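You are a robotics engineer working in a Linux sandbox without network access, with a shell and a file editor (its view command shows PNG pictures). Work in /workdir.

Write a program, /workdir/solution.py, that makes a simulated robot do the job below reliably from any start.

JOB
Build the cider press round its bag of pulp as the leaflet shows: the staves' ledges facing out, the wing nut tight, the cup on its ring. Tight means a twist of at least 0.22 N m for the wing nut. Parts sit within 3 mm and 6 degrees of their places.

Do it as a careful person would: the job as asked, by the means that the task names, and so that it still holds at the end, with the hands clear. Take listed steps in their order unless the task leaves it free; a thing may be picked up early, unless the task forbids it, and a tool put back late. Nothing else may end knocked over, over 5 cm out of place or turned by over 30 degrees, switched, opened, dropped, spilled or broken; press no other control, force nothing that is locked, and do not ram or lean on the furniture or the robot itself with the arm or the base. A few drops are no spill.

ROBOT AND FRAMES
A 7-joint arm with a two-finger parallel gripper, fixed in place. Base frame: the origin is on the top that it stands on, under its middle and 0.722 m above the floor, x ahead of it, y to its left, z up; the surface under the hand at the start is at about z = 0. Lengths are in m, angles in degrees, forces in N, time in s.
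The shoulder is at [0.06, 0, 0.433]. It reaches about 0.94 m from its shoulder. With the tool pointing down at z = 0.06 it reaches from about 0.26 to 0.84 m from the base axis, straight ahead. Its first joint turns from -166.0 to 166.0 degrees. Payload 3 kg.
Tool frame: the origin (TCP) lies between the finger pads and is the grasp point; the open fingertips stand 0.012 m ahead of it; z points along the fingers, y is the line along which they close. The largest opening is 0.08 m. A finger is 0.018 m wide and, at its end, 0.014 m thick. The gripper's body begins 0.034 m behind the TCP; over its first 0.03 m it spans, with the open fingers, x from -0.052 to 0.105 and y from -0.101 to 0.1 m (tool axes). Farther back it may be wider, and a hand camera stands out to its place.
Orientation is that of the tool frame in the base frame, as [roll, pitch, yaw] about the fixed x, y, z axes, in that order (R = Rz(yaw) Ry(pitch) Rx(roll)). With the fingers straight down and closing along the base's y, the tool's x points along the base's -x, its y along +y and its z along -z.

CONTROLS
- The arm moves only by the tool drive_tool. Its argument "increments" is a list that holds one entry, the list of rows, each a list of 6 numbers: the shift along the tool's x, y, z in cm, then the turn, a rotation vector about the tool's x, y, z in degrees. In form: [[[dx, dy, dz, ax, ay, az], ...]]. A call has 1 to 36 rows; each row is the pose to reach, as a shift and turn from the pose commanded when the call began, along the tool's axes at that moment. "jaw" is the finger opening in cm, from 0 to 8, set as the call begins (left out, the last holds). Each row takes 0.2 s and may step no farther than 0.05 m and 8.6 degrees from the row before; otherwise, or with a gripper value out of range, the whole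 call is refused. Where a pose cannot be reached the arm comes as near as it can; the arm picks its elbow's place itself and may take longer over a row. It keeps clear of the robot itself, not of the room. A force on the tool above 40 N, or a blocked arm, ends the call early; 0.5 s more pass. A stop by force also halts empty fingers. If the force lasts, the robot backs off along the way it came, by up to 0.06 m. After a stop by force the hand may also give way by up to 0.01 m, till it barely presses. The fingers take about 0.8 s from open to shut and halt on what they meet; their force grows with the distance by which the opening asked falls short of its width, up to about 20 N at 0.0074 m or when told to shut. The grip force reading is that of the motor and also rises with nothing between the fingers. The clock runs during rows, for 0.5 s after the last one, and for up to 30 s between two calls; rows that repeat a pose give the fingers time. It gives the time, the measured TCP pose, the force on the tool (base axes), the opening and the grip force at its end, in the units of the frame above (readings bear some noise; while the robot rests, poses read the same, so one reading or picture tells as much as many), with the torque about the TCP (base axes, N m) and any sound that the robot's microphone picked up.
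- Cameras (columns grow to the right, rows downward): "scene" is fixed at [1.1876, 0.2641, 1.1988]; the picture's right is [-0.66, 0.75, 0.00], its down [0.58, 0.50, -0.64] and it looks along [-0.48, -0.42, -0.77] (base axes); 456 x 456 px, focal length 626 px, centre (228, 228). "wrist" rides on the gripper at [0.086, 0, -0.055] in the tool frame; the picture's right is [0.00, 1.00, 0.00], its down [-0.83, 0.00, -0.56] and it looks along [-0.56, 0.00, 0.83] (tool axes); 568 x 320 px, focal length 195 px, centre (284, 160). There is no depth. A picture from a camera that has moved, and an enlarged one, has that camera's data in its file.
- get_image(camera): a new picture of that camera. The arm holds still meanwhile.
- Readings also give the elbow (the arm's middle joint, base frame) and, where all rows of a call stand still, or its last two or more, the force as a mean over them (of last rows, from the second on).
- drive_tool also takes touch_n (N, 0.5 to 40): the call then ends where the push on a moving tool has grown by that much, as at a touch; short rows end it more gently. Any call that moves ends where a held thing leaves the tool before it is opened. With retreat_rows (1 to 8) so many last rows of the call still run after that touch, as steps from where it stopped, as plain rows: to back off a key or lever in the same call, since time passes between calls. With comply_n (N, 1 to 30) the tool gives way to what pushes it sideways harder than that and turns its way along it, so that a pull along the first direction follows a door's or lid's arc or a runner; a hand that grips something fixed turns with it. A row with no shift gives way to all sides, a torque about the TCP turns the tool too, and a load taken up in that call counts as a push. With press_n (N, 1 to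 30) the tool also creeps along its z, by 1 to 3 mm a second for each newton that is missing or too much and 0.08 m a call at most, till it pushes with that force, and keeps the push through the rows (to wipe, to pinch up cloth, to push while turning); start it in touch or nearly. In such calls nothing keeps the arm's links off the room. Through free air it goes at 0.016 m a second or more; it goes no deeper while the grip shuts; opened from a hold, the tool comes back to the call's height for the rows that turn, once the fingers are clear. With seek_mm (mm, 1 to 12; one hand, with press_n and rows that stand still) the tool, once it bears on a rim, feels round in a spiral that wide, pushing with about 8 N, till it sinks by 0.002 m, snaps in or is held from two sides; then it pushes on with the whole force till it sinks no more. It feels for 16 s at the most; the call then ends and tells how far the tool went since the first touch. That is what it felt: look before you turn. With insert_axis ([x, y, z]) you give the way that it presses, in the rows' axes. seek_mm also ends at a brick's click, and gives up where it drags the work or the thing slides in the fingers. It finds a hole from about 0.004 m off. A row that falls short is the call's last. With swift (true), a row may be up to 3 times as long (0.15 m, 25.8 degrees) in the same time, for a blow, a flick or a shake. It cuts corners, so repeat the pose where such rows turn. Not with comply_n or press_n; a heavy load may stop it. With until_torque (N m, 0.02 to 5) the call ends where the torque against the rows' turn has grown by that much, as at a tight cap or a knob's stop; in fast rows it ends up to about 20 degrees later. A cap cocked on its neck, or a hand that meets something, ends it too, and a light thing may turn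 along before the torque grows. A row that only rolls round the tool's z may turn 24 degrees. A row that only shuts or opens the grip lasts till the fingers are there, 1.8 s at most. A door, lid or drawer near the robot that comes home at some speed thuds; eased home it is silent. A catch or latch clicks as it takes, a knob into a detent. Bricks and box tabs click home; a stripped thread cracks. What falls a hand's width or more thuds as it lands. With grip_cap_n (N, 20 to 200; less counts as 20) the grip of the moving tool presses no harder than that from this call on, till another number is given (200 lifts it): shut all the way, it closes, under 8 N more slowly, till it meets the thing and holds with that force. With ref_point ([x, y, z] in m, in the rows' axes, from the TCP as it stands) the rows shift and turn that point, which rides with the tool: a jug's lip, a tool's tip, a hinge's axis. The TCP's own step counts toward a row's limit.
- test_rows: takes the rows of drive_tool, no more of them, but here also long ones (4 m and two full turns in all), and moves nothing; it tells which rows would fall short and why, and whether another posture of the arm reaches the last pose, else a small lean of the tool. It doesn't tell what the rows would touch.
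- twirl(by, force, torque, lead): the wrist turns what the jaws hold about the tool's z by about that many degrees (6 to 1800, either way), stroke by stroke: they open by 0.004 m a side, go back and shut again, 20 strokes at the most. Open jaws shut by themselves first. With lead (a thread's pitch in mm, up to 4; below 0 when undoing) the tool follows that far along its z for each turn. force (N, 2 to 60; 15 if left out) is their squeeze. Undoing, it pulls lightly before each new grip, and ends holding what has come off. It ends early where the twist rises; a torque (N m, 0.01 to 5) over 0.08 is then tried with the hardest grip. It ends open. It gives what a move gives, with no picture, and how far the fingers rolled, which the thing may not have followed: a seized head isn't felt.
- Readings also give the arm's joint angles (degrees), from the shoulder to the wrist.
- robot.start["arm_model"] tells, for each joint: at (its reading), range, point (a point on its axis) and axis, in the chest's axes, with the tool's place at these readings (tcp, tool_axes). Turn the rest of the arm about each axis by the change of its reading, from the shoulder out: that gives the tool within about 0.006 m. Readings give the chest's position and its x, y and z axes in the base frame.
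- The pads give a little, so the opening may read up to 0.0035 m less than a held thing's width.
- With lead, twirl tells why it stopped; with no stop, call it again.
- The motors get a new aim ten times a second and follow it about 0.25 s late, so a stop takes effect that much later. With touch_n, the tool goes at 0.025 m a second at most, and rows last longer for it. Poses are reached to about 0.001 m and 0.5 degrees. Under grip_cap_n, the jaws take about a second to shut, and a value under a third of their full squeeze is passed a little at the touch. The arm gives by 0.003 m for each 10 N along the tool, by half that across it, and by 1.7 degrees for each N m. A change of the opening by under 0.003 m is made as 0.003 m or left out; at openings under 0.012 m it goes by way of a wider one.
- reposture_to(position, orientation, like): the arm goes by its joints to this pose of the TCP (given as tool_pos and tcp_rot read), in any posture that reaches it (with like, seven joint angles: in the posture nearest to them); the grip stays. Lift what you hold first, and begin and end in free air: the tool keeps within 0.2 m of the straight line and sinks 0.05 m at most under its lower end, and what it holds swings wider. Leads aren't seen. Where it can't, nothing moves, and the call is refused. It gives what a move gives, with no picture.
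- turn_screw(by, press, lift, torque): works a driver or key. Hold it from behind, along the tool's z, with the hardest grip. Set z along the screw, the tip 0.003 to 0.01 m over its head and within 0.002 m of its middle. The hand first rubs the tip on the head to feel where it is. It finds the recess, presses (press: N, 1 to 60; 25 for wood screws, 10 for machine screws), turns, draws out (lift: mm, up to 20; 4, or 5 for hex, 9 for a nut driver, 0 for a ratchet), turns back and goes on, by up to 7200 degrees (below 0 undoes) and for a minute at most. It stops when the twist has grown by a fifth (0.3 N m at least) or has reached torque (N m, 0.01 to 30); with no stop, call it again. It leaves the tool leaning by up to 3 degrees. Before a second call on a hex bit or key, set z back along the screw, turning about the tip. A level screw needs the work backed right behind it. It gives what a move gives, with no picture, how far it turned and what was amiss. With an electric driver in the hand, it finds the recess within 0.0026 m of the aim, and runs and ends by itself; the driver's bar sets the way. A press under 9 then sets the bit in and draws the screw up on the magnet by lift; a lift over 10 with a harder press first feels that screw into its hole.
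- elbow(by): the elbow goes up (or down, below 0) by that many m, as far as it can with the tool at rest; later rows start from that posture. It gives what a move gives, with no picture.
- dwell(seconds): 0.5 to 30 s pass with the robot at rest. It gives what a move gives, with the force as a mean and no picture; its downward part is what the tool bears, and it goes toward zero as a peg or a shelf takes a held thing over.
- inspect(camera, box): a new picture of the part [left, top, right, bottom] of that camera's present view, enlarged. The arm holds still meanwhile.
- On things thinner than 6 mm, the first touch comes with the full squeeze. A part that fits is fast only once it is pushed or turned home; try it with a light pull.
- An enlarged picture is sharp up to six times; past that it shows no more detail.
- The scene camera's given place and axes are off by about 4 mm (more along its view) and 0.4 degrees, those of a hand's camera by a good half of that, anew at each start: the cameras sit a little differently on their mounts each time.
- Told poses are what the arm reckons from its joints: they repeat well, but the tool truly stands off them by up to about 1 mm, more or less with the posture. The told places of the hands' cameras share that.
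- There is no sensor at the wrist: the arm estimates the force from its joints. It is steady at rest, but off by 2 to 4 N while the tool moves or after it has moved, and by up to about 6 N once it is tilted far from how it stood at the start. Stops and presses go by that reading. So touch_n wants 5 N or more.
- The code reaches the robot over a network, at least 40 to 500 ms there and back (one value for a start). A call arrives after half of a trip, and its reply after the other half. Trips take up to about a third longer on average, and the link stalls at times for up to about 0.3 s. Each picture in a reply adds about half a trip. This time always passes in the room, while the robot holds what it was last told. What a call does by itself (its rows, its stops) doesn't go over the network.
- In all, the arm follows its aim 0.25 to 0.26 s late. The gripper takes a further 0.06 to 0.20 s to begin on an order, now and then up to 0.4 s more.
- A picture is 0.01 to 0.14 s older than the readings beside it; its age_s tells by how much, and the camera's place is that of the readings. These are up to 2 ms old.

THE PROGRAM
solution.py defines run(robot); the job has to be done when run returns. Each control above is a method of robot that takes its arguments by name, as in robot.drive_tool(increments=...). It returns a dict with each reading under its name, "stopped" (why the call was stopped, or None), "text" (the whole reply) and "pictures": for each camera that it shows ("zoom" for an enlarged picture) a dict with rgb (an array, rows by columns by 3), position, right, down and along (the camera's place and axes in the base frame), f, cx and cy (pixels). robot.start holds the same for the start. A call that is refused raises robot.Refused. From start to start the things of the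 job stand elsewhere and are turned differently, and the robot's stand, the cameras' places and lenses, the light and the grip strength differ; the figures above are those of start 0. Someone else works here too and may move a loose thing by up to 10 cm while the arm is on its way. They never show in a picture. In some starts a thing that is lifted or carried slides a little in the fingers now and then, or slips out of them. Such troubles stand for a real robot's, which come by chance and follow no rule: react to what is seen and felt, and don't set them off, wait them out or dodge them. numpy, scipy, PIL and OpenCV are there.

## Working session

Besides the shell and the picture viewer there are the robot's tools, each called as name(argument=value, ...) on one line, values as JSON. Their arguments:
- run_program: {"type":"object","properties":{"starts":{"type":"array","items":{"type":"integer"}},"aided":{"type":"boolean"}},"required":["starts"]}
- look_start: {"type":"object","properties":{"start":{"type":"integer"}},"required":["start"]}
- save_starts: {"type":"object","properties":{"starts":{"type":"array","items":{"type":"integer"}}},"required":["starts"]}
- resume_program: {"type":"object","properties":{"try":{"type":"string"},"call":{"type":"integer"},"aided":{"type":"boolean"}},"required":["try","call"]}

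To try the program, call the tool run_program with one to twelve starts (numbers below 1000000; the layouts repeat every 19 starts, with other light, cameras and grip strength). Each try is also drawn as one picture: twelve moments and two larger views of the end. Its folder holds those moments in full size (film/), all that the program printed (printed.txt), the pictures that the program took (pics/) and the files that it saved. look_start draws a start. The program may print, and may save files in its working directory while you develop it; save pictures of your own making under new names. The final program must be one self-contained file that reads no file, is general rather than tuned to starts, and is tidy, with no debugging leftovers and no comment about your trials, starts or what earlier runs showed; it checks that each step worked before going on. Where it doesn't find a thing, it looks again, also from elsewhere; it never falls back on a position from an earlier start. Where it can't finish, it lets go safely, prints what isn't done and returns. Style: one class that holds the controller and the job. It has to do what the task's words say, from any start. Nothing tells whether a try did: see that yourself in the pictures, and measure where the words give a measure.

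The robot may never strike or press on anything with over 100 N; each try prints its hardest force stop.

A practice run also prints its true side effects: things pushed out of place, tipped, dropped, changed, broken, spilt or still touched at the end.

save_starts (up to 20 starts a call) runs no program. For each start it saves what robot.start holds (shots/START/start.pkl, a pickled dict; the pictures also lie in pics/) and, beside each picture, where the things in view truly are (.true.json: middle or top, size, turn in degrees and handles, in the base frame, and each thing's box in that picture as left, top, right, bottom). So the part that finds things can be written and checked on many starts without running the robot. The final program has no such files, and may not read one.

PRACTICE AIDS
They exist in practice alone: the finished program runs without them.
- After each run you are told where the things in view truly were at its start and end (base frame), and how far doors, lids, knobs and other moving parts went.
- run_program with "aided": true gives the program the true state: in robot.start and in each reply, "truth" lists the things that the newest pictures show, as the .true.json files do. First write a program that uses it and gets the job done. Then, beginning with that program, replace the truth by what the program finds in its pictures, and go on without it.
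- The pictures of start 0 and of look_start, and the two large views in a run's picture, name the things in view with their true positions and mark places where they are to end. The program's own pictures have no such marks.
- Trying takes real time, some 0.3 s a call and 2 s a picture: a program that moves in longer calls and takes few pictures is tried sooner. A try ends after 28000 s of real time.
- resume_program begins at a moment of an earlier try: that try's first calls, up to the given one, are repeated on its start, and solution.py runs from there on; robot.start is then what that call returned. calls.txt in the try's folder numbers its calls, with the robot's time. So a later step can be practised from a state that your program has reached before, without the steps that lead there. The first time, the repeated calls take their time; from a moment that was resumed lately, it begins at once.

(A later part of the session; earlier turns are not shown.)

```bash
cd /workdir; python3 dev/t_sq.py | grep ^041; for s in 99 100 101 102 103 106 107 108 109; do echo $s $(grep "final cup" runs/041_start$s/log.txt | cut -c12-45) $(grep '## state 1[456]' runs/041_start$s/log.txt | awk '{printf "%s ",$5}') $(awk '/slide/,/## state 16/' runs/041_start$s/log.txt | grep -c "in seat"); done; awk '/## state 15/,/## state 16/' runs/041_start101/log.txt | grep -v "swing off" | cut -c1-200 | head -50
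```

```text
041.100 1 ( -0.5 -20.2 -0.1) (  0.1  20.4  0.2) | ( -0.5 -17.7  0.0) (  0.4  19.2  0.5) | ( -0.5 -17.1  0.2) (  0.3  18.8 -0.3) | (  0.2   1.0  0.3)
041.101 1 (  0.2 -20.3 -0.2) ( -0.3  20.6  0.2) | ( -0.0 -18.4  0.0) ( -0.4  18.2  0.2) | (  0.1 -17.8  0.0) ( -0.2  18.4 -0.1) | (  1.4  -0.1  1.0)
041.102 1 (  0.2 -20.8  0.4) ( -0.9  19.9 -0.1) | (  0.2 -17.4  0.0) ( -1.0  18.7 -0.1) | (  0.3 -17.0  0.1) ( -0.8  18.6 -0.2) | (  0.6  -0.6  0.6)
041.103 1 ( -0.2 -20.4  0.0) ( -0.2  21.5  0.4) | ( -0.3 -17.9  0.1) ( -0.1  18.1  0.1) | (  0.5 -17.1  3.4) ( -0.2  19.3  2.8) | (  1.7   1.2  0.5)
041.106 1 ( -0.7 -20.3 -0.6) (  0.3  20.7 -0.2) | ( -0.4 -19.6 -0.3) (  0.4  17.4 -0.2) | ( -0.7 -18.8 -0.2) (  0.2  16.5 -0.2) | (  0.8   0.0  0.0)
041.107 1 ( -0.2 -19.7 -0.5) ( -1.2  20.6  0.0) | ( -0.2 -17.4  0.3) ( -1.1  19.3  0.2) | ( -0.2 -17.3  1.4) ( -1.6  18.7  0.8) | (  1.0   1.1 -0.1)
041.108 1 ( -0.1 -20.7  0.4) (  0.1  20.3 -0.1) | ( -0.1 -17.3  0.5) (  0.3  19.1 -0.1) | ( -0.1 -17.9  0.1) (  0.2  18.1 -0.5) | ( -0.2  -0.4  0.1)
041.109 1 ( -0.3 -20.6 -0.3) (  0.6  20.3 -0.2) | ( -0.4 -18.2 -0.6) (  0.5  19.0  0.0) | ( -0.3 -18.4 -0.6) (  0.6  19.1  0.2) | (  0.8  -0.0  0.2)
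041.110 1 ( -0.2 -20.1 -0.2) (  0.0  20.7  0.0) | (  0.2 -19.4  0.2) ( -0.1  17.4  0.4) |  | 
041.99 1 ( -0.4 -20.5  0.0) (  0.0  20.1 -0.2) | (  0.1 -17.8 -0.4) ( -0.0  18.7  0.0) | ( -0.0 -19.1 -0.2) ( -0.4  17.1  0.1) | ( -0.7  -2.1  0.4)
99 [117. 0.6 18.4][0.2 0. 3.8] 951.3 1369.4 1395.7 1
100 [117.6 -0.1 17.9][ 0.1 0.2 879.6 1295.2 1329.7 2
101 [116.5 2.6 17.4][ 0.7 0.1 - 1230.8 1712.6 1787.9 3
102 [116.8 -0.5 18.4][ 0.1 0.1 1 949.7 1422.7 1449.6 1
103 [117.6 1.3 17.4][ -0.2 0.2 1424.1 1892.3 1924.2 1
106 [117.3 0.2 18.3][ 0.2 0. 82. 893.5 1294.7 1328.4 2
107 [118.1 -1. 18. ][ -0.7 0.1 1 1298.0 1786.6 1814.6 1
108 [117.4 -0.6 16.8][ 0.2 0.3 - 1261.7 1584.6 1757.8 0
109 [116.8 -0.4 17.9][ 0.1 -0.1 - 1016.9 1425.8 1448.6 1
## state 15 time 1712.6 cpu 133
== 1713 slide [ 0.  0. 26.][180.  30. 120.] 0.06 [  25.   23.   11.  144.   64.   29. -150.]
  confirm cup [353.4 304.1  28.1][  -0.1   -0.1 -176.9] moved [0.0013, 1.13] support 0.85 64.31
   [view 310]
  confirm cup [353.6 303.9  28.2][ -0.2  -0.  179.5] moved [0.0003, 3.65] support 0.89 124.17
   [view 311]
  feel None short [ 0.16  0.01 -0.82] force [-1.   1.6  1.5]
  feel None short [ 0.4   0.04 -0.59] force [-0.6  1.8  0.9]
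  stand moved [ 0.6  -0.95  0.64  0.34  1.71 -1.33] support 0.68 279.46
   [view 312]
   [view 313]
  ring [ 0.1   0.16 -0.06] 0.85 38.31
  in seat [115.6  -0.6  18.5][ -0.  -0. -90.] [0.87] 61.49
  feel None short [0.79 0.36 0.01] force [0.5 1.8 0.7]
  feel None short [0.78 0.62 0.21] force [-0.7  2.3  1.4]
  stand moved [ 0.14 -0.26 -0.01 -0.   -0.05 -1.6 ] support 0.67 278.78
   [view 314]
   [view 315]
  ring [ 0.04  0.16 -0.05] 0.84 38.27
  in seat [115.9   0.9  18.5][ -0.  -0. -90.] [0.87] 62.48
  feel None short [ 1.19  0.07 -0.19] force [0.4 0.8 1.9]
  feel None short [1.12 1.07 0.11] force [0.  1.4 1.6]
  stand moved [-0.13 -0.04  0.23 -0.11 -0.02  0.33] support 0.69 278.67
   [view 316]
   [view 317]
  ring [-0.05  0.31 -0.35] 0.83 38.32
  in seat [115.6   2.3  18.5][  0.1  -0.1 -90.2] [0.88] 63.47
Setback: a cup does not sit as it should.
cup [] [[0.03, False], [0.04, False], [0.15, False], [0.04, False], [0.04, False], [0.03, False], [0.05, False]]
  search cup 4 [['[300.3 307.   27. ][   0.    -0.2 -166.6]', 0.84]]
   [view 318]
   [view 319]
   [view 320]
   [view 321]
## state 16 time 1787.9 cpu 136
```

```bash
cd /workdir; awk '/## state 10/,/## state 12/' runs/041_start99/log.txt | grep -v "swing off" | cut -c1-170 | grep -A40 "slid" | grep "line up\|seated\|in seat\|view\|Setb\|state" | tr '\n' ';' | sed 's/ *\[view \([0-9]*\)\];/<\1>/g' | tr ';' '\n' | head -24; export OMP_NUM_THREADS=1; python3 dev/t_stack.py 041_start99; python3 dev/t_stack.py 041_start103;  awk '/## state 15/,/## state 16/' runs/041_start108/log.txt | grep -v "swing off\|\[view" | cut -c1-170 | head -30
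```

```text
Setback: the half plate slid in the fingers.
<140><141><142><143><144><145><146><147><148>  line up [ 1.47 -0.8  -2.13] [ 0.12 -3.12 -0.57]
<149><150>  line up [-0.73  0.36  0.02] [ 0.0722 -0.     -0.0897]
<151><152>  line up [ 0.77 -0.06  0.46] [ 0.0792  0.0068 -0.0977]
<153><154>192 s b  -0.1  18.6  0.1 | b  -0.1 -17.9 -0.3 | h  -0.3  -0.9  0.4 | h   0.1   0.2  0.0
== 900 disc seat [ 170.9 -192.4    9. ][ 0.   0.  45.4] grip
== 951 cup seat [ 263.3 -124.     9. ][ 0.   0.  44.5] grip 
== 994 wing nut seat [ 319.7 -202.1    9. ][ 0.   0.  45.5] 
220 s b   0.4  18.8 -0.1 | b                - | h  -0.9  -2.0  1.3 | h   0.1  -0.8  0.4
223 s b  -0.6  18.2  0.8 | b  -0.4 -18.0  0.7 | h  -0.5  -1.1  0.5 | h   0.1  -0.2 -0.0
225 s b  -0.3  18.2  0.5 | b   0.1 -17.1  2.3 | h  -0.4  -1.3  0.9 | h  -0.3   0.1  0.4
227 s b  -0.3  18.2  0.3 | b   0.2 -18.3  0.2 | h  -0.4  -1.3  0.8 | h  -0.4  -0.1  0.5
261 s b  -0.7  17.7  0.1 | b  -0.0 -20.8 -2.0 | h  -1.1  -1.2 -0.1 | h  -0.8  -0.7 -0.3
    lag 26.67 True 1 0
== 1369 slide [ 0.  0. 26.][-180.   30.  -20.] 0.06 [   2.  
269 f b  -0.7  17.8  0.8 | b  -0.1 -18.8  0.2 | h  -1.4  -3.2 -2.6 | h  -0.2  -2.2  0.1
270 f b  -0.8  17.7  0.9 | b  -0.8 -19.1  0.1 | h  -0.5  -1.8  0.5 | h   0.3  -1.2  0.2
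271 f b  -0.6  16.3 -0.5 | b                - | h  -0.7  -2.7  1.2 | h  -0.1  -0.5  0.5
272 f b   0.1  17.1 -0.4 | b   0.4 -19.5 -0.2 | h  -0.1  -2.0 -0.4 | h  -0.3  -1.1  0.3
236 s b  -0.3  18.2  0.0 | b  -0.1 -17.3  0.3 | h   0.0  -1.0 -0.1 | h  -0.3  -0.4  0.8
== 1364 disc seat [265.6  -3.7   9. ][ 0.  0. 91.] grip [ 0.
== 1424 cup seat [ 250.3 -104.     9. ][ 0.   0.  89.7] grip
== 1488 wing nut seat [378.2 -39.8   9. ][   0.     0.  -116
266 s b                - | b                - | h  -1.2  -0.7 -0.3 | h  -1.1   0.1  0.8
273 s b  -0.2  18.9  0.2 | b  -0.7 -18.4 -0.1 | h  -0.4  -1.5 -0.4 | h  -0.4  -0.6  0.2
275 s b   0.2  18.2  0.0 | b  -0.5 -18.0  0.1 | h  -0.2  -0.2  0.6 | h  -0.7   3.7  0.1
277 s b   0.1  18.3 -0.5 | b   0.2 -17.9 -0.7 | h  -0.6  -0.3 -0.5 | h  -1.4  -0.2 -0.7
289 s b  -0.1  18.2  0.2 | b   0.1 -18.2 -0.6 | h  -0.3  -0.2  0.0 | h   0.2   2.1  1.4
293 s b   0.0  18.1  0.1 | b  -0.4 -18.8  0.5 | h  -0.3  -0.2 -0.0 | h  -0.5   1.7  0.4
295 s b   0.0  18.3  0.3 | b  -0.6 -18.7  0.6 | h  -0.3   0.1 -0.1 | h  -1.1   0.3  0.6
297 s b  -0.2  18.2  0.4 | b  -0.9 -19.6  1.0 | h  -0.6   0.1 -0.5 | h  -0.3   2.3  1.8
299 s b  -0.2  18.3  0.4 | b  -1.1 -18.9  1.9 | h  -0.7   0.3 -0.6 | h  -0.7   3.3  1.0
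301 s b  -0.0  18.2  0.4 | b  -0.8 -19.6  1.2 | h  -0.5  -0.0 -0.5 | h  -1.3   0.1  0.1
303 s b   1.1  18.7  1.4 | b  -0.2 -18.4  2.2 | h  -0.1   0.5  0.2 | h  -1.1   0.4  0.6
    lag 5.29 True 0 0
305 s b  -0.4  19.2  2.7 | b   0.2 -18.5  4.9 | h   0.9   1.4  0.6 | h                -
    lag 35.78 True 1 0
== 1892 slide [ 0.  0. 26.][-180.   20. -180.] 0.06 [  -9.  
312 f b  -0.2  18.9  3.7 | b  -0.1 -17.4  4.4 | h   1.3   2.4 -0.3 | h   0.1   1.7  2.2
313 f b  -0.1  19.7  2.8 | b   1.2 -17.3  3.7 | h   0.8   1.2  0.5 | h  -1.9   0.1  0.6
314 f b   0.9  18.0 -1.5 | b   0.7 -16.8  2.7 | h   1.1   0.5  0.5 | h  -0.7  -0.9  0.5
315 f b   0.5  19.8  3.0 | b   0.7 -17.4  3.7 | h   3.5   1.5  0.5 | h   0.1   0.7  0.8
## state 15 time 1584.6 cpu 329
== 1585 cup seat [285.8   5.3   9. ][ 0.   0.  93.1] grip [  2.8 -23.4  37. ][180. -10.  10.] [ -30.   40.   11.  144. -148.   -2. -156.] [ 52.  37.  -9. 130.  47.  21.  
  confirm cup [285.    4.6   9. ][ 0.   0.  92.9] moved [0.0011, 0.19] support 0.79 65.57
  confirm cup [285.    4.2   9. ][ 0.   0.  94.8] moved [0.0003, 1.83] support 0.77 127.41
  feel None short [ 0.46 -0.12  0.6 ] force [-0.5  0.4  2.1]
  gripped 0.0046 0.0056 27.0 [-0.4  0.5  4.1]
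  held cup change [ -0.94   0.67  -1.9   44.47  36.69 -51.2 ] support [0.46, 0.67, 0.75] 48.89 0.0044
Setback: the cup slid in the fingers.
  drop seat caution 1.0 room 0.0026 [ 63.  40. -19. 128.  49.  27.  36.]
refused [  -5.5   14.3   -9.4  151.5 -149.5  -22.4 -148.2] [ 38.32  -7.14  11.71 134.56 -66.62  22.7  -60.63] 2
refused [  -5.5   14.3   -9.4  151.5 -149.5  -22.4 -148.2] [  10.93    6.26   -1.48  145.15 -118.42   -5.49 -115.36] 1
refused [   9.3    6.2    0.4  145.1 -119.4   -5.2 -114.5] [ 38.32  -7.14  11.71 134.56 -66.62  22.7  -60.63] 1
refused [   9.3    6.2    0.4  145.1 -119.4   -5.2 -114.5] [ 27.44  -2.14   7.47 138.51 -86.41  12.24 -80.83] 0
  held cup change [  0.02  -0.33   3.75  -5.87 110.03  -7.16] support [0.39, 0.43, 0.81] 49.02 0.0042
Setback: the cup slid in the fingers.
  drop stage caution 1.0 room 0.02 [ 91.  43.   0. 123.   7.  17.  84.]
  held cup change [ 0.34 -0.19  5.16  0.31 13.7  15.69] support [0.34, 0.86] 51.9 0.0038
Setback: the cup slid in the fingers.
  drop stage caution 1.0 room 0.02 [ 90.  46.   1. 115.   0.  22.  84.]
  held cup change [ 0.02 -0.07  0.01  2.36  0.46 -2.15] support [0.85, 0.85] 51.15 0.0038
  feel None short [0.03 0.81 0.09] force [-0.1  0.7  1.5]
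  feel stopped in row 7: TOUCH short [0.03 0.31 5.19] force [-0.2  0.6  1.7]
  confirm cup [ 47.6 537.7   0. ][   0.     0.  -176.7] moved [0.0016, 3.38] support 0.75 69.17
== 1641 cup seat [ 47.6 537.7   0. ][   0.     0.  -176.7] grip [23.5 -1.2 37. ][180. -10.  90.] [ 94.  46.  -0. 115.   1.  29.   0.] [ 52.  37.  -9. 130.  47.  21.  36.]
  confirm cup [ 48.5 536.5   0. ][   0.     0.  -178.2] moved [0.0015, 1.49] support 0.82 65.69
  confirm cup [ 48.6 536.5   0. ][  0.    0.  177.7] moved [0.0001, 4.16] support 0.84 126.88
  feel None short [ 0.24  0.5  -0.6 ] force [-0.2 -0.3  1.7]
  gripped 0.0044 0.0056 27.4 [-0.1  0.1  3.3]
  held cup change [  0.04   2.1    0.08 -39.67  44.24  -8.31] support [0.52, 0.75] 50.62 0.0044
  drop stage caution 1.0 room 0.02 [101.  43.  -0. 124.  -6.  21.  12.]
```

```bash
cd /workdir; wc -l dev/p*.py; cat dev/p8_job.py
```

```text
   202 dev/p1_geom.py
    69 dev/p2_arm.py
   188 dev/p3_vision.py
   109 dev/p4_shapes.py
   152 dev/p4b_grips.py
   349 dev/p5_find.py
   291 dev/p6_control.py
   273 dev/p7_plan.py
   620 dev/p8_job.py
  2253 total

    # ------------------------------------------------------------ finding and measuring

    def calibrate(self, things, spreads, views, reaches):
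        """Fits the things together with the place of the camera on its mount."""
        for reach in reaches:
            error = settle_poses(things, spreads, views, self.others(*things), reach * MM, leeway(3, 3, 0.3, 0.3), JITTER)
            self.mount = self.mount @ twisted(np.eye(4), error)
            for view in views:
                view.pose = view.told @ self.mount

    def find_mat(self, views):
        guess = guess_mat(views)
        mats = [make_thing("mat", guess @ turn(Z, yaw)) for yaw in (0, 180)]
        for mat in mats:
            search_pose(mat, views, self.things, leeway(8, 0, 0, 1), self.random)
            for reach in (0.012, 0.007):
                settle_poses([mat], [leeway(6, 0, 0, 1)], views, self.things, reach, view_spread=leeway(2, 2, 0.2, 0.2))
        self.mat = max(mats, key=lambda mat: edge_support(mat, views, self.things)[0])
        self.things.append(self.mat)
        self.calibrate([self.mat], [leeway(4, 0, 0, 0.5)], views, (8, 5, 3))
        log("mat", self.mat.pose[:3, 3], bearing(self.mat.pose[:3, 0]), edge_support(self.mat, views, self.others(self.mat)), twist_between(np.eye(4), self.mount))

    def views_round(self, points, bearings, margin=0.01, distance=0.38):
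        """Pictures of the points from several sides."""
        centre, views = points.mean(0), []
        for side in bearings:
            eyes = [centre + distance * unit(heading(side + aside) * slope + Z)
                    for slope in (0.6, 0.4) for aside in (0, -25, 25)]
            if self.face(centre, eyes, [0, -0.3, -0.3, -0.3, -0.6, -0.6]):
                views.append(self.snap(points, margin))
        return views

    def table_cells(self):
        return lattice(self.mat.pose @ shift(0, 0.12), 0.66, 0.38, CELL)

    def missing(self):
        counts = {name: count - sum(t.name == name for t in self.things) for name, (count, _) in PARTS.items()}
        return {name: count for name, count in counts.items() if count}

    def take_stock(self):
        """Finds the mat, the stand and the parts, and calibrates the hand's camera on them."""
        self.move(shift(z=max(0, 0.38 - self.tool[2, 3])) @ self.aim)
        views = self.survey()
        self.find_mat(views)
        for attempt in range(3):
            if self.missing():
                views = self.survey(0.04) if attempt else views
                self.things += find_parts(self.missing(), views, self.table_cells(), self.things, self.mat, self.random)
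        self.stand = next((t for t in self.things if t.name == "stand"), None)
        if not self.stand:
            raise Impasse("the stand was not found")
        near = self.views_round(carry(self.stand.pose, TRAY[:-1]), (0, 90, 180, 270))
        self.calibrate([self.mat, self.stand], [leeway(2, 0, 0, 0.2), leeway(3, 2, 1, 1)], views + near, (5, 3, 2, 1.5))
        self.footing, self.stand.lost = self.stand.pose, edge_support(self.stand, near, self.others(self.stand))[0] < LIKELY
        log("stand", show(self.stand.pose), edge_support(self.stand, near, self.others(self.stand)), twist_between(np.eye(4), self.mount))
        for thing in self.loose():
            grounded(refit(thing, views, self.things, leeway(1.5, 1, 1, 2), self.random), self.mat)
        for thing in self.loose():
            self.tell_ends(thing)
        self.things += [make_thing(name, NOWHERE) for name, count in self.missing().items() for _ in range(count)]

    def tell_ends(self, thing):
        """Looks at a lying stave from its sides, to tell its tongue from its foot."""
        if thing.name == "stave" and thing.pose[2, 2] < 0.97:
            along = bearing(thing.pose[:3, 2])
            views = self.views_round(corners_of(thing), (along + 90, along - 90), distance=0.27)
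            if views:
                self.confirm(thing, views, 1.0)

    def loose(self):
        return [t for t in self.others() if t.name in PARTS and t is not self.stand and not t.seat]

    def confirm(self, thing, views=None, bias=1.3, within=0.012):
        """Measures a loose part, by default from where the hand is, and notes if it is not there."""
        views = views or [self.snap(corners_of(thing), 0.02)]
        fit = examine(thing, views, self.others(thing), self.mat, self.random, bias)
        log("  confirm", thing.name, show(fit.pose), "moved", gap(thing.pose, fit.pose), "support", fit.support, fit.evidence)
        log_view("confirm", views[-1], [fit], self.others(thing))
        last, evidence = edge_support(fit, views[-1:], self.others(thing))
        moved = np.linalg.norm(middle_of(fit) - middle_of(thing))
        thing.lost = fit.support < LIKELY or last < 0.25 and evidence > 20 or moved > within
        thing.pose = thing.pose if thing.lost else fit.pose

    def look_round(self, views, skipped):
        """Checks that the loose parts near the camera, in wide pictures, are where they were."""
        for thing in self.loose():
            near = [v for v in views if gap(v.pose, thing.pose)[0] < 1.3 * MM * v.f and in_frame(v, corners_of(thing)).all()]
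            if near and thing is not skipped and not thing.lost:
                fit = refit(make_thing(thing.name, thing.pose), near, self.others(thing), leeway(1.5, 0.3, 0.3, 2), self.random)
                log("    round", thing.name, thing.pose[:3, 3], gap(thing.pose, fit.pose), fit.support, fit.evidence)
                thing.lost = fit.evidence > 20 and fit.support < 0.15
                thing.pose = grounded(fit, self.mat).pose if fit.evidence > 20 and fit.support > SURE else thing.pose

    def put(self, thing, at):
        """Notes where a thing is; what sits on the stand goes with it."""
        for rider in self.things:
            if rider.seat and thing is self.stand:
                rider.pose = at @ inverse(thing.pose) @ rider.pose
        thing.pose = at

    def occupant(self, seat):
        return next((t for t in self.things if t.seat is seat), None)

    def note_seat(self, part):
        """Notes in which seat, if in any, the part now sits as it should."""
        part.seat = None
        for seat in LEAFLET + BESIDE_RING * (not self.tight):
            if seat.name == part.name and not part.lost and not self.occupant(seat):
                errors = [misfit(seat, self.stand.pose @ place, part.pose) for place in (seat.pose, seat.ways[0][-1])]
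                part.seat = seat if np.less(errors, (0.0025, 5)).all(1).any() else part.seat

    def astray(self, part, distance, degrees):
        return np.greater(misfit(part.seat, self.stand.pose @ part.seat.pose, part.pose), (distance, degrees)).any()

    def sightings(self, name, last):
        """Ever wider looks for a lost thing: pictures, cells, the height up to which it may lie, and likely poses."""
        for span, first in () if last is None else ((130, 45), (200, 0)):
            centre, guesses = pose(carry(last, SHAPES[name].centre) * (X + Y)), [last]
            points = carry(centre, lathe((span, 20), sides=8) * MM)
            if gap(centre, self.stand.pose)[0] < 0.2:
                points = np.r_[points, carry(self.stand.pose, TRAY)]
                guesses = [last, *[self.stand.pose @ seat.pose for seat in LEAFLET if seat.name == name and not self.occupant(seat)]]
            guesses = [at @ turn(Z, a) for at in guesses for a in range(0, 180, 20 if name == "wing nut" else 180)]
            views = self.views_round(points, range(first, 360, 90), SHAPES[name].radius / 2, 0.42)
            yield views, lattice(centre, *[1.4 * span * MM] * 2, CELL), 0.245, guesses
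        for _ in range(2):
            yield self.survey(0.04), self.table_cells(), 0.1, []

    def find_again(self, thing):
        """Looks for a lost thing round where it was, and then over the whole table; doubtful finds get a close look.

        Each time that it has to be looked for again without having been in the fingers, a find is trusted less.
        """
        thing.seat, best = None, []
        for views, cells, height, guesses in self.sightings(thing.name, thing.last if thing.pose is NOWHERE else thing.pose):
            self.look_round(views, thing)
            known = [t for t in self.others(thing) if not t.lost and not (t.seat and thing is self.stand)]
            fits = find_lost(thing.name, guesses, views, cells, height, known, self.mat, self.random)
            log("  search", thing.name, len(views), [(show(t.pose), t.support) for t in fits])
            log_views("search", views, fits, known)
            for fit in list(fits):
                if not best_apart(fits, 1, CERTAIN):
                    views = self.views_round(corners_of(fit), range(20, 360, 90), 0.025, 0.3)
                    cells = lattice(pose(middle_of(fit) * (X + Y)), *[fit.shape.radius + 0.04] * 2, CELL)
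                    fits = [t for t in fits if t is not fit]
                    fits += find_lost(fit.name, [fit.pose], views, cells, middle_of(fit)[2] + 0.07, known, self.mat, self.random)
                    log("  close look", thing.name, len(views), [(show(t.pose), t.support) for t in fits])
                    log_views("close", views, best_apart(fits, 1, 0), known)
            best = best_apart(best + fits, 1, (LIKELY + SURE) / 2)
            if best_apart(best, 1, SURE + thing.doubt):
                break
        if not best:
            raise Impasse(f"a {thing.name} is not to be found")
        self.put(thing, best[0].pose)
        thing.lost, thing.doubt = False, thing.doubt + 0.1
        self.footing = thing.pose if thing is self.stand else self.footing
        self.tell_ends(thing)
        self.note_seat(thing)

    def measure_stand(self, across=1.0):
        """Fits the stand, with all that is on it, to a picture from the arm's present posture.

        One picture tells little of its tilt and height: they are kept from when it was seen from all sides.
        From low down the camera sees the board edge-on, which tells nothing.
        """
        if (self.tool @ CAMERA)[2, 3] < 0.08:
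            return
        view = self.snap(carry(self.stand.pose, TRAY) if self.tool[2, 3] > 0.15 else corners_of(self.stand))
        tray = shift(z=0.07)
        slid = twist_between(self.footing @ tray, self.stand.pose @ tray) * (1, 1, 0, 0, 0, 1)
        for spread in (leeway(across, 0.5, 0.05, across / 3), leeway(4, 0.7, 0.2, 1.5)):
            fit = refit(make_thing("stand", twisted(self.footing @ tray, slid) @ inverse(tray)), [view],
                        [t for t in self.things if t is not self.stand], spread, self.random)
            log("  stand moved", 1000 * twist_between(self.stand.pose, fit.pose), "support", fit.support, fit.evidence)
            log_view("stand", view, [fit], self.others(self.stand))
            if fit.evidence < 25:
                return
            if fit.support > 0.3:
                self.put(self.stand, fit.pose)
                return
        self.stand.lost = True
        raise Mishap("the stand was not where it had been")

    def measure_held(self):
        """Measures how the part lies in the fingers; it must not have slid since this was last known.

        One picture tells depth poorly, so the hold that the part was taken in stands till it is clearly beaten.
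        """
        part, before = self.held, self.hold
        part.pose = self.tool @ before
        view, fits = self.snap(corners_of(part)), []
        sag = unit(-view.tool[2, :3] * (X + Z) + 0.01 * Z) * MM
        slips = [pose(distance * sag) for distance in (9, 17, 25, 33)] + [turn(Y, a) for a in (-15, 15, -30, 30)]
        trials = [(self.known_hold, 0.25, 0.3, 0.11), (before, 1.5, 2.5, 0.05), (before, 4, 6, 0), (before, 9, 13, 0)]
        for hold, slide, swivel, credit in trials + [(slip @ before, 4, 6, -0.04) for slip in slips]:
            spread = leeway_in_hand(view.tool, (view.tool @ hold)[:3, 3], slide, swivel)
            fits.append(refit(make_thing(part.name, view.tool @ hold), [view], self.others(), spread, self.random))
            fits[-1].credit = credit
            if len(fits) > 1 and max(t.support for t in fits) > CERTAIN:
                break
        fit = max(fits, key=lambda t: t.support + t.credit)
        log("  held", part.name, "change", 1000 * twist_between(inverse(self.hold), inverse(fit.pose) @ view.tool), "support", [t.support for t in fits], fit.evidence, self.width)
        log_view("held", view, [fit], self.others())
        part.pose, self.hold = fit.pose, inverse(view.tool) @ fit.pose
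        self.known_hold = self.known_hold if fit is fits[0] else self.hold
        if np.greater(gap(inverse(before), inverse(self.hold)), (0.003, 4)).any():
            raise Mishap(f"the {part.name} slid in the fingers")

    # ------------------------------------------------------------ taking and putting

    def feel(self, target, stride=0.001, force=6):
        """Moves gently toward the target till something is touched; how far short of it the tool stopped."""
        self.move(target, stride=stride, touch_n=force)
        log("  feel", self.stopped, "short", 1000 * (self.tool[:3, 3] - target[:3, 3]), "force", self.force)
        return gap(self.tool, target)[0]

    def approach(self, thing, tool, opening, joints):
        """Brings the hand close to a pose at a loose part; that pose, as the part is then seen to lie."""
        planned = thing.pose
        self.jaws(opening)
        self.travel(joints)
        self.look_round([self.snap()], thing)
        views = []
        for back, within in ((0.04, 0.012), (0.02, 0.004)):
            views.append(self.snap(corners_of(thing), 0.02))
            self.confirm(thing, views, within=within)
            if any(t.lost for t in self.things) or gap(planned, thing.pose)[1] > 20:
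                raise Mishap("a part was not where it had been")
            target = thing.pose @ inverse(planned) @ tool
            if self.hand_room(target, opening, self.clutter(thing), 70) < 0.5 * MM:
                raise Mishap(f"the hand has too little room at a {thing.name}")
            self.above = target @ shift(z=-gap(self.above, target)[0])
            self.move(*[self.above] * (back > 0.03), target @ shift(z=-back), stride=0.015)
        return target

    def take(self, move):
        """Grips a part and lifts it."""
        thing, planned = move.thing, move.thing.pose
        tool = self.approach(thing, planned @ move.grip.pose, move.pick.opening, move.pick.joints[0])
        thing.lost = True
        if self.feel(tool, 0.002, 8) > 0.003:
            thing.lost, self.shunned = bool(self.stopped), [*self.shunned, tool]
            raise Mishap(f"the fingers met something on their way to a {thing.name}")
< truncated lines 256-349 >
...til_torque=0.6)
        log("    wound", bool(self.stopped), self.force, self.torque, self.joints[6], self.width)

    def hover(self, tools, clutter):
        """Takes the hand into the free air behind the handiest of those poses, and returns that one."""
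        options = [(self.strain(rows).max() + 8 * (1 + tool[2, 2]), rows[0], tool) for tool in tools
                   for rows in [self.reach(clutter, tool @ shift(z=-0.06), tool)] if rows is not None]
        if not options:
            raise Impasse("the top of the press is out of reach")
        _, joints, tool = min(options, key=lambda option: option[0] + np.abs(option[1] - self.joints).max() / 300)
        self.travel(joints)
        return tool

    def tighten(self, nut):
        """Turns the nut down till the fingers slide round its hub, which takes about twice the twist that is asked.

        The last strokes are short and quick, so that the parts under the nut have no time to creep.
        """
        grip = next(grip for grip in grips_for(nut.name) if grip.final)
        off = inverse(nut.pose @ grip.pose) @ self.aim
        if np.linalg.norm(off[:2, 3]) > 0.01 or angle(off[:3, 2], Z) > 5:
            self.hover([nut.pose @ grip.pose @ turn(Z, a) for a in range(0, 360, 30)], self.clutter(nut))
        driven, stalls, wary = False, 0, 0
        for _ in range(70):
            self.move(*self.rolls(STROKE[0] - self.joints[6]), swing=8)
            self.above, expected = self.aim, bearing(nut.pose[:3, 0])
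            self.measure_placed(nut, [make_thing(nut.name, nut.pose @ turn(Z, lag)) for lag in range(0, 180, 15)], 1.7, 6)
            self.check_seat(nut)
            low = (inverse(self.stand.pose) @ nut.pose)[2, 3] < NUT_LOW
            stalls = stalls + 1 if driven and 6 < (bearing(nut.pose[:3, 0]) - expected) % 180 < 160 else 0
            log("    lag", (bearing(nut.pose[:3, 0]) - expected + 20) % 180 - 20, low, stalls, wary)
            if stalls > (0 if low else 1):
                self.tight = True
                return
            tool = min((nut.pose @ turn(Z, a) @ grip.pose for a in (0, 180)), key=lambda t: gap(t, self.aim)[1])
            self.jaws(0.04)
            self.move(tool @ shift(z=-0.03), tool @ shift(z=-0.008), stride=0.008)
            if self.feel(tool, 0.003, 8) > 0.003:
                raise Mishap("the fingers met something on their way to the wing nut")
            self.jaws(0)
            tool, driven = self.tool, abs(self.width - grip.width) < 0.004
            if driven and (low or stalls or wary):
                self.move(self.aim @ turn(Z, 36), swing=20)
                log("    nudged", self.torque, self.width)
            elif driven:
                self.wind()
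            driven, wary = driven and not self.stopped, 3 if self.stopped else max(wary - 1, 0)
            nut.pose = self.tool @ inverse(tool) @ nut.pose
            self.jaws(0.04)
            self.move(self.aim @ shift(z=-0.03), stride=0.008)
        raise Impasse("the wing nut does not come tight")

    def measure_placed(self, part, guesses, across=1.5, yaw=2):
        """Measures a part that was put on the press. The ring round the cup tells best where the stand is under that."""
        self.measure_stand()
        view = self.snap(corners_of(part))
        slid = [make_thing(part.name, guesses[0].pose @ shift(x * MM)) for x in (-9, -6, -3, 3, 6, 9) if part.name == "block"]
        fits = [refit(t, [view], self.others(part), leeway(across, 1, 0.7, yaw), self.random) for t in guesses + slid]
        fit = max(fits, key=lambda t: t.support * (1 if t is not fits[0] else 1.1 if slid else 1.5))
        log_view("seat", view, [fit], self.others(part))
        part.pose, part.lost = fit.pose, fit.support < 0.3 and fit.evidence > 10
        if part.name == "cup" and not part.lost:
            place = self.stand.pose @ LEAFLET[-1].pose
            ring = make_thing("ring", place @ shift(z=(inverse(place) @ part.pose)[2, 3]))
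            refit(ring, [view], self.others(self.stand), leeway(2.5, 0, 0, 0), self.random)
            log("  ring", 1000 * (ring.pose - place)[:3, 3], ring.support, ring.evidence)
            if ring.support > SURE and ring.evidence > 15:
                self.put(self.stand, pose((ring.pose - place)[:3, 3]) @ self.stand.pose)
        log("  in seat", show(inverse(self.stand.pose) @ fit.pose), [t.support for t in fits], fit.evidence)

    def check_seat(self, part):
        self.note_seat(part)
        if not part.seat:
            part.lost = True
            raise Mishap(f"a {part.name} does not sit as it should")

    def adjust(self, part, place, tool, drop, most=0.012):
        """Grips a part again as the hand left it at that pose, and slides it to its place, till it is seen to be there."""
        for _ in range(3):
            axes, centre = self.stand.pose[:3, :2], part.shape.centre
            error = axes @ axes.T @ (carry(self.stand.pose @ place, centre) - middle_of(part))
            if part.lost or not 0.0013 < np.linalg.norm(error) < most or angle(part.pose[:3, 2], self.stand.pose[:3, 2]) > 4:
                return
            tool = pose(axes @ axes.T @ (middle_of(part) - carry(tool @ self.hold, centre))) @ tool
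            self.move(tool @ shift(z=-0.03))
            if self.feel(tool, 0.003, 8) > 0.003:
                self.move(self.above)
                return
            self.jaws(0)
            self.held, self.hold = part, inverse(self.tool) @ part.pose
            self.feel(pose(error) @ self.aim, max(0.001, np.linalg.norm(error) / 11), 8)
            tool = self.aim
            self.release(drop)
            self.measure_placed(part, [make_thing(part.name, part.pose)])

    def deliver(self, goal, seat):
        """Puts the held part in its seat or, if that is not the goal or can't be done now, on a free spot."""
        part = self.held
        drop = self.plan_drop(goal, seat)
        log("  drop", "seat" if drop.goal.seat else "stage", "caution", self.caution, "room", drop.room, drop.joints[1].round())
        self.travel(drop.joints[-1])
        self.measure_held()
        if not drop.goal.seat:
            self.set_down(drop)
            return
        way = [inverse(self.stand.pose) @ at for at in drop.way]
        self.measure_stand(1.5)
        self.move(self.over(way[0]))
        self.start_nut(way[1:]) if seat.name == "wing nut" else self.insert(way[1:])
        tool = self.aim
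        self.release(drop)
        self.measure_placed(part, [*likenesses(make_thing(part.name, part.pose)), make_thing(part.name, self.stand.pose @ way[-1])])
        if part.name in ("half plate", "block", "cup"):
            self.adjust(part, way[-1], tool, drop)
        self.check_seat(part)

    def check_blocks(self, blocks):
        for block in blocks:
            self.measure_placed(block, [make_thing("block", at) for at in (block.pose, self.stand.pose @ block.seat.pose)])
            self.check_seat(block)

    def squeeze(self, blocks):
        """Pushes the two blocks together to their places, with a finger on the outer side of each."""
        clutter, opening, self.caution = self.clutter(*blocks), 0.076, 0.6
        tools = [self.stand.pose @ shift(z=0.196) @ turn(Z, yaw) @ turn(Y, lean) for yaw in (0, 180) for lean in range(140, 221, 10)]
        self.jaws(opening)
        place = inverse(self.stand.pose) @ self.hover([t for t in tools if self.hand_room(t, opening, clutter, 70) > 0.003], clutter)
        self.check_blocks(blocks)
        for back in (0.035, 0.018):
            self.measure_stand()
            self.move(self.stand.pose @ place @ shift(z=-back), stride=0.008)
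        if self.feel(self.stand.pose @ place, 0.002, 8) > 0.003:
            raise Mishap("the fingers met something on their way to the blocks")
        self.jaws(0.0565)
        log("  squeezed", self.width, self.force, self.reply["grip_force"])
        self.jaws(opening)
        self.move(self.aim @ shift(z=-0.03), self.above, stride=0.012)
        self.check_blocks(blocks)
        if any(self.astray(block, 0.0025, 5) for block in blocks):
            raise Mishap("the blocks did not close up")

    # ------------------------------------------------------------ the job

    def draw_back(self):
        """Takes the hand back into free air."""
        if self.held:
            self.jaws(0)
        if self.above is not None and gap(self.aim, self.above)[0] > 0.002:
            self.move(self.above, stride=0.01, touch_n=15)

    def recover(self):
        """Draws the hand back and finds again whatever was lost from sight or from the fingers."""
        self.draw_back()
        for thing in self.others() * 2:
            if thing.lost:
                self.find_again(thing)

    def candidates(self, name, last):
        """The loose parts of that name: the one last moved, then those farthest from the robot."""
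        return sorted((t for t in self.loose() if t.name == name),
                      key=lambda t: (not (last and t is last.thing), -np.linalg.norm(t.pose[:2, 3])))

    def fill(self, seat):
        """Brings a part to that seat, in as many moves and attempts as it takes."""
        move, self.shunned, setbacks = None, [], 0
        for _ in range(24):
            try:
                self.recover()
                if not self.held and not self.occupant(seat):
                    move, setbacks = self.plan(self.candidates(seat.name, move), seat, move), 0
                    log_move(self, move, seat)
                    self.take(move) if move.goal else self.drag(move)
                if self.held:
                    self.deliver(move.goal if setbacks < 4 else None, seat)
                if self.occupant(seat) and seat.name == "wing nut" and not self.tight:
                    self.tighten(self.occupant(seat))
                if self.occupant(seat):
                    return
            except (Mishap, ValueError, self.robot.Refused) as mishap:
                print(f"Setback: {mishap}.")
                log_trace(mishap)
                setbacks += 1
                if move and move.goal and not self.held and not move.thing.lost:
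                    self.shunned.append(move.thing.pose @ move.grip.pose)
            except Impasse:
                if not self.shunned:
                    raise
                self.shunned = []
        raise Impasse(f"no {seat.name} could be brought to its place")

    def close_up(self, seats):
        """The blocks are set down wide, to leave room for a finger between them; this brings them to their places."""
        for _ in range(4):
            for seat in seats:
                self.fill(seat)
            try:
                return self.squeeze([self.occupant(seat) for seat in seats])
            except (Mishap, Impasse, self.robot.Refused) as mishap:
                print(f"Setback: {mishap}.")

    def stand_by(self, cup):
        """Stands the cup beside its ring, so that its step is short: parts under a tight nut may creep meanwhile."""
        slides = [self.plan_slide(self.stand.pose @ spot.pose, self.clutter(cup)) for spot in BESIDE_RING]
        costs = [slide.cost + slide.grip.cost if slide else np.inf for slide in slides]
        try:
            if any(slides):
                self.fill(BESIDE_RING[np.argmin(costs)])
        except Impasse as reason:
            print(f"Setback: {reason}.")

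    def slide_home(self, cup):
        """Slides the cup onto its ring, if it stands beside it."""
        slide, cup.seat = cup.seat and self.plan_slide(cup.pose, self.clutter(cup)), None
        try:
            if slide:
                log("== %.0f" % self.reply["time"], "slide", show(slide.grip.pose), slide.opening, slide.joints[-1].round())
                tool = self.approach(cup, cup.pose @ slide.grip.pose, slide.opening, slide.joints[-1])
                self.grip, self.hold = slide.grip, inverse(slide.grip.pose)
                self.measure_stand()
                self.adjust(cup, LEAFLET[-1].pose, tool, slide, 0.07)
                self.check_seat(cup)
        except (Mishap, self.robot.Refused) as mishap:
            print(f"Setback: {mishap}.")

    def inspect_press(self):
        """Measures the stand and all parts on it from four sides, and notes those that do not sit as they should."""
        views = self.views_round(carry(self.stand.pose, np.r_[TRAY, [(0.145, 0, 0.02)]]), range(0, 360, 90), distance=0.3)
        stand = refit(make_thing("stand", self.stand.pose), views, self.others(self.stand), leeway(1.5, 1, 0.2, 0.5), self.random)
        self.put(self.stand, stand.pose)
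        for part in [t for t in self.things if t.seat]:
            refit(part, views, self.others(part), leeway(2.2, 1, 0.7, 3), self.random)
            log("  final", part.name, show(inverse(self.stand.pose) @ part.pose), misfit(part.seat, self.stand.pose @ part.seat.pose, part.pose), part.support, part.evidence)
            if part.evidence > 40 and (part.support < 0.15 or self.astray(part, 0.003, 6)):
                part.seat, part.lost = None, True
        log_views("final", views, [t for t in self.things if t.seat], self.things)

    def build(self):
        self.take_stock()
        cup = next(t for t in self.things if t.name == "cup")
        for seat in LEAFLET:
            if seat.name == "disc":
                self.close_up([other for other in LEAFLET if other.name == "block"])
            elif seat.name == "wing nut":
                self.stand_by(cup)
            elif seat.name == "cup":
                self.slide_home(cup)
            self.fill(seat)
            log_state(self)
        self.inspect_press()
        self.fill(LEAFLET[-1])

    def let_go(self):
        """Sets down what is still in the fingers, on a free spot or else right under them, and draws back."""
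        for attempt in range(4):
            try:
                self.draw_back()
                if self.held and attempt < 2:
                    self.deliver(None, next(seat for seat in LEAFLET if seat.name == self.held.name))
                elif self.held:
                    self.feel(shift(z=-self.aim[2, 3]) @ self.aim, 0.005)
                    self.release(Record(back=0.08, opening=self.width + 0.012))
                return
            except Exception as reason:
                print(f"Setback: {reason}.")
                log_trace(reason)

    def work(self):
        """Does the job, ends with the hand empty and clear, and tells what is not done."""
        try:
            self.build()
        except Exception as reason:
            print(f"Stopped: {reason}.")
            log_trace(reason)
        self.let_go()
        missing = [f"{seat.name} not in its place" for seat in LEAFLET if not self.occupant(seat)]
        missing += ["wing nut not tight"] * (not self.tight)
        print("Not done: " + ", ".join(missing) + "." if missing else "The press is built and its wing nut is tight.")
        log_state(self)
        log_truth(self)


def run(robot):
    CiderPress(robot).work()
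```

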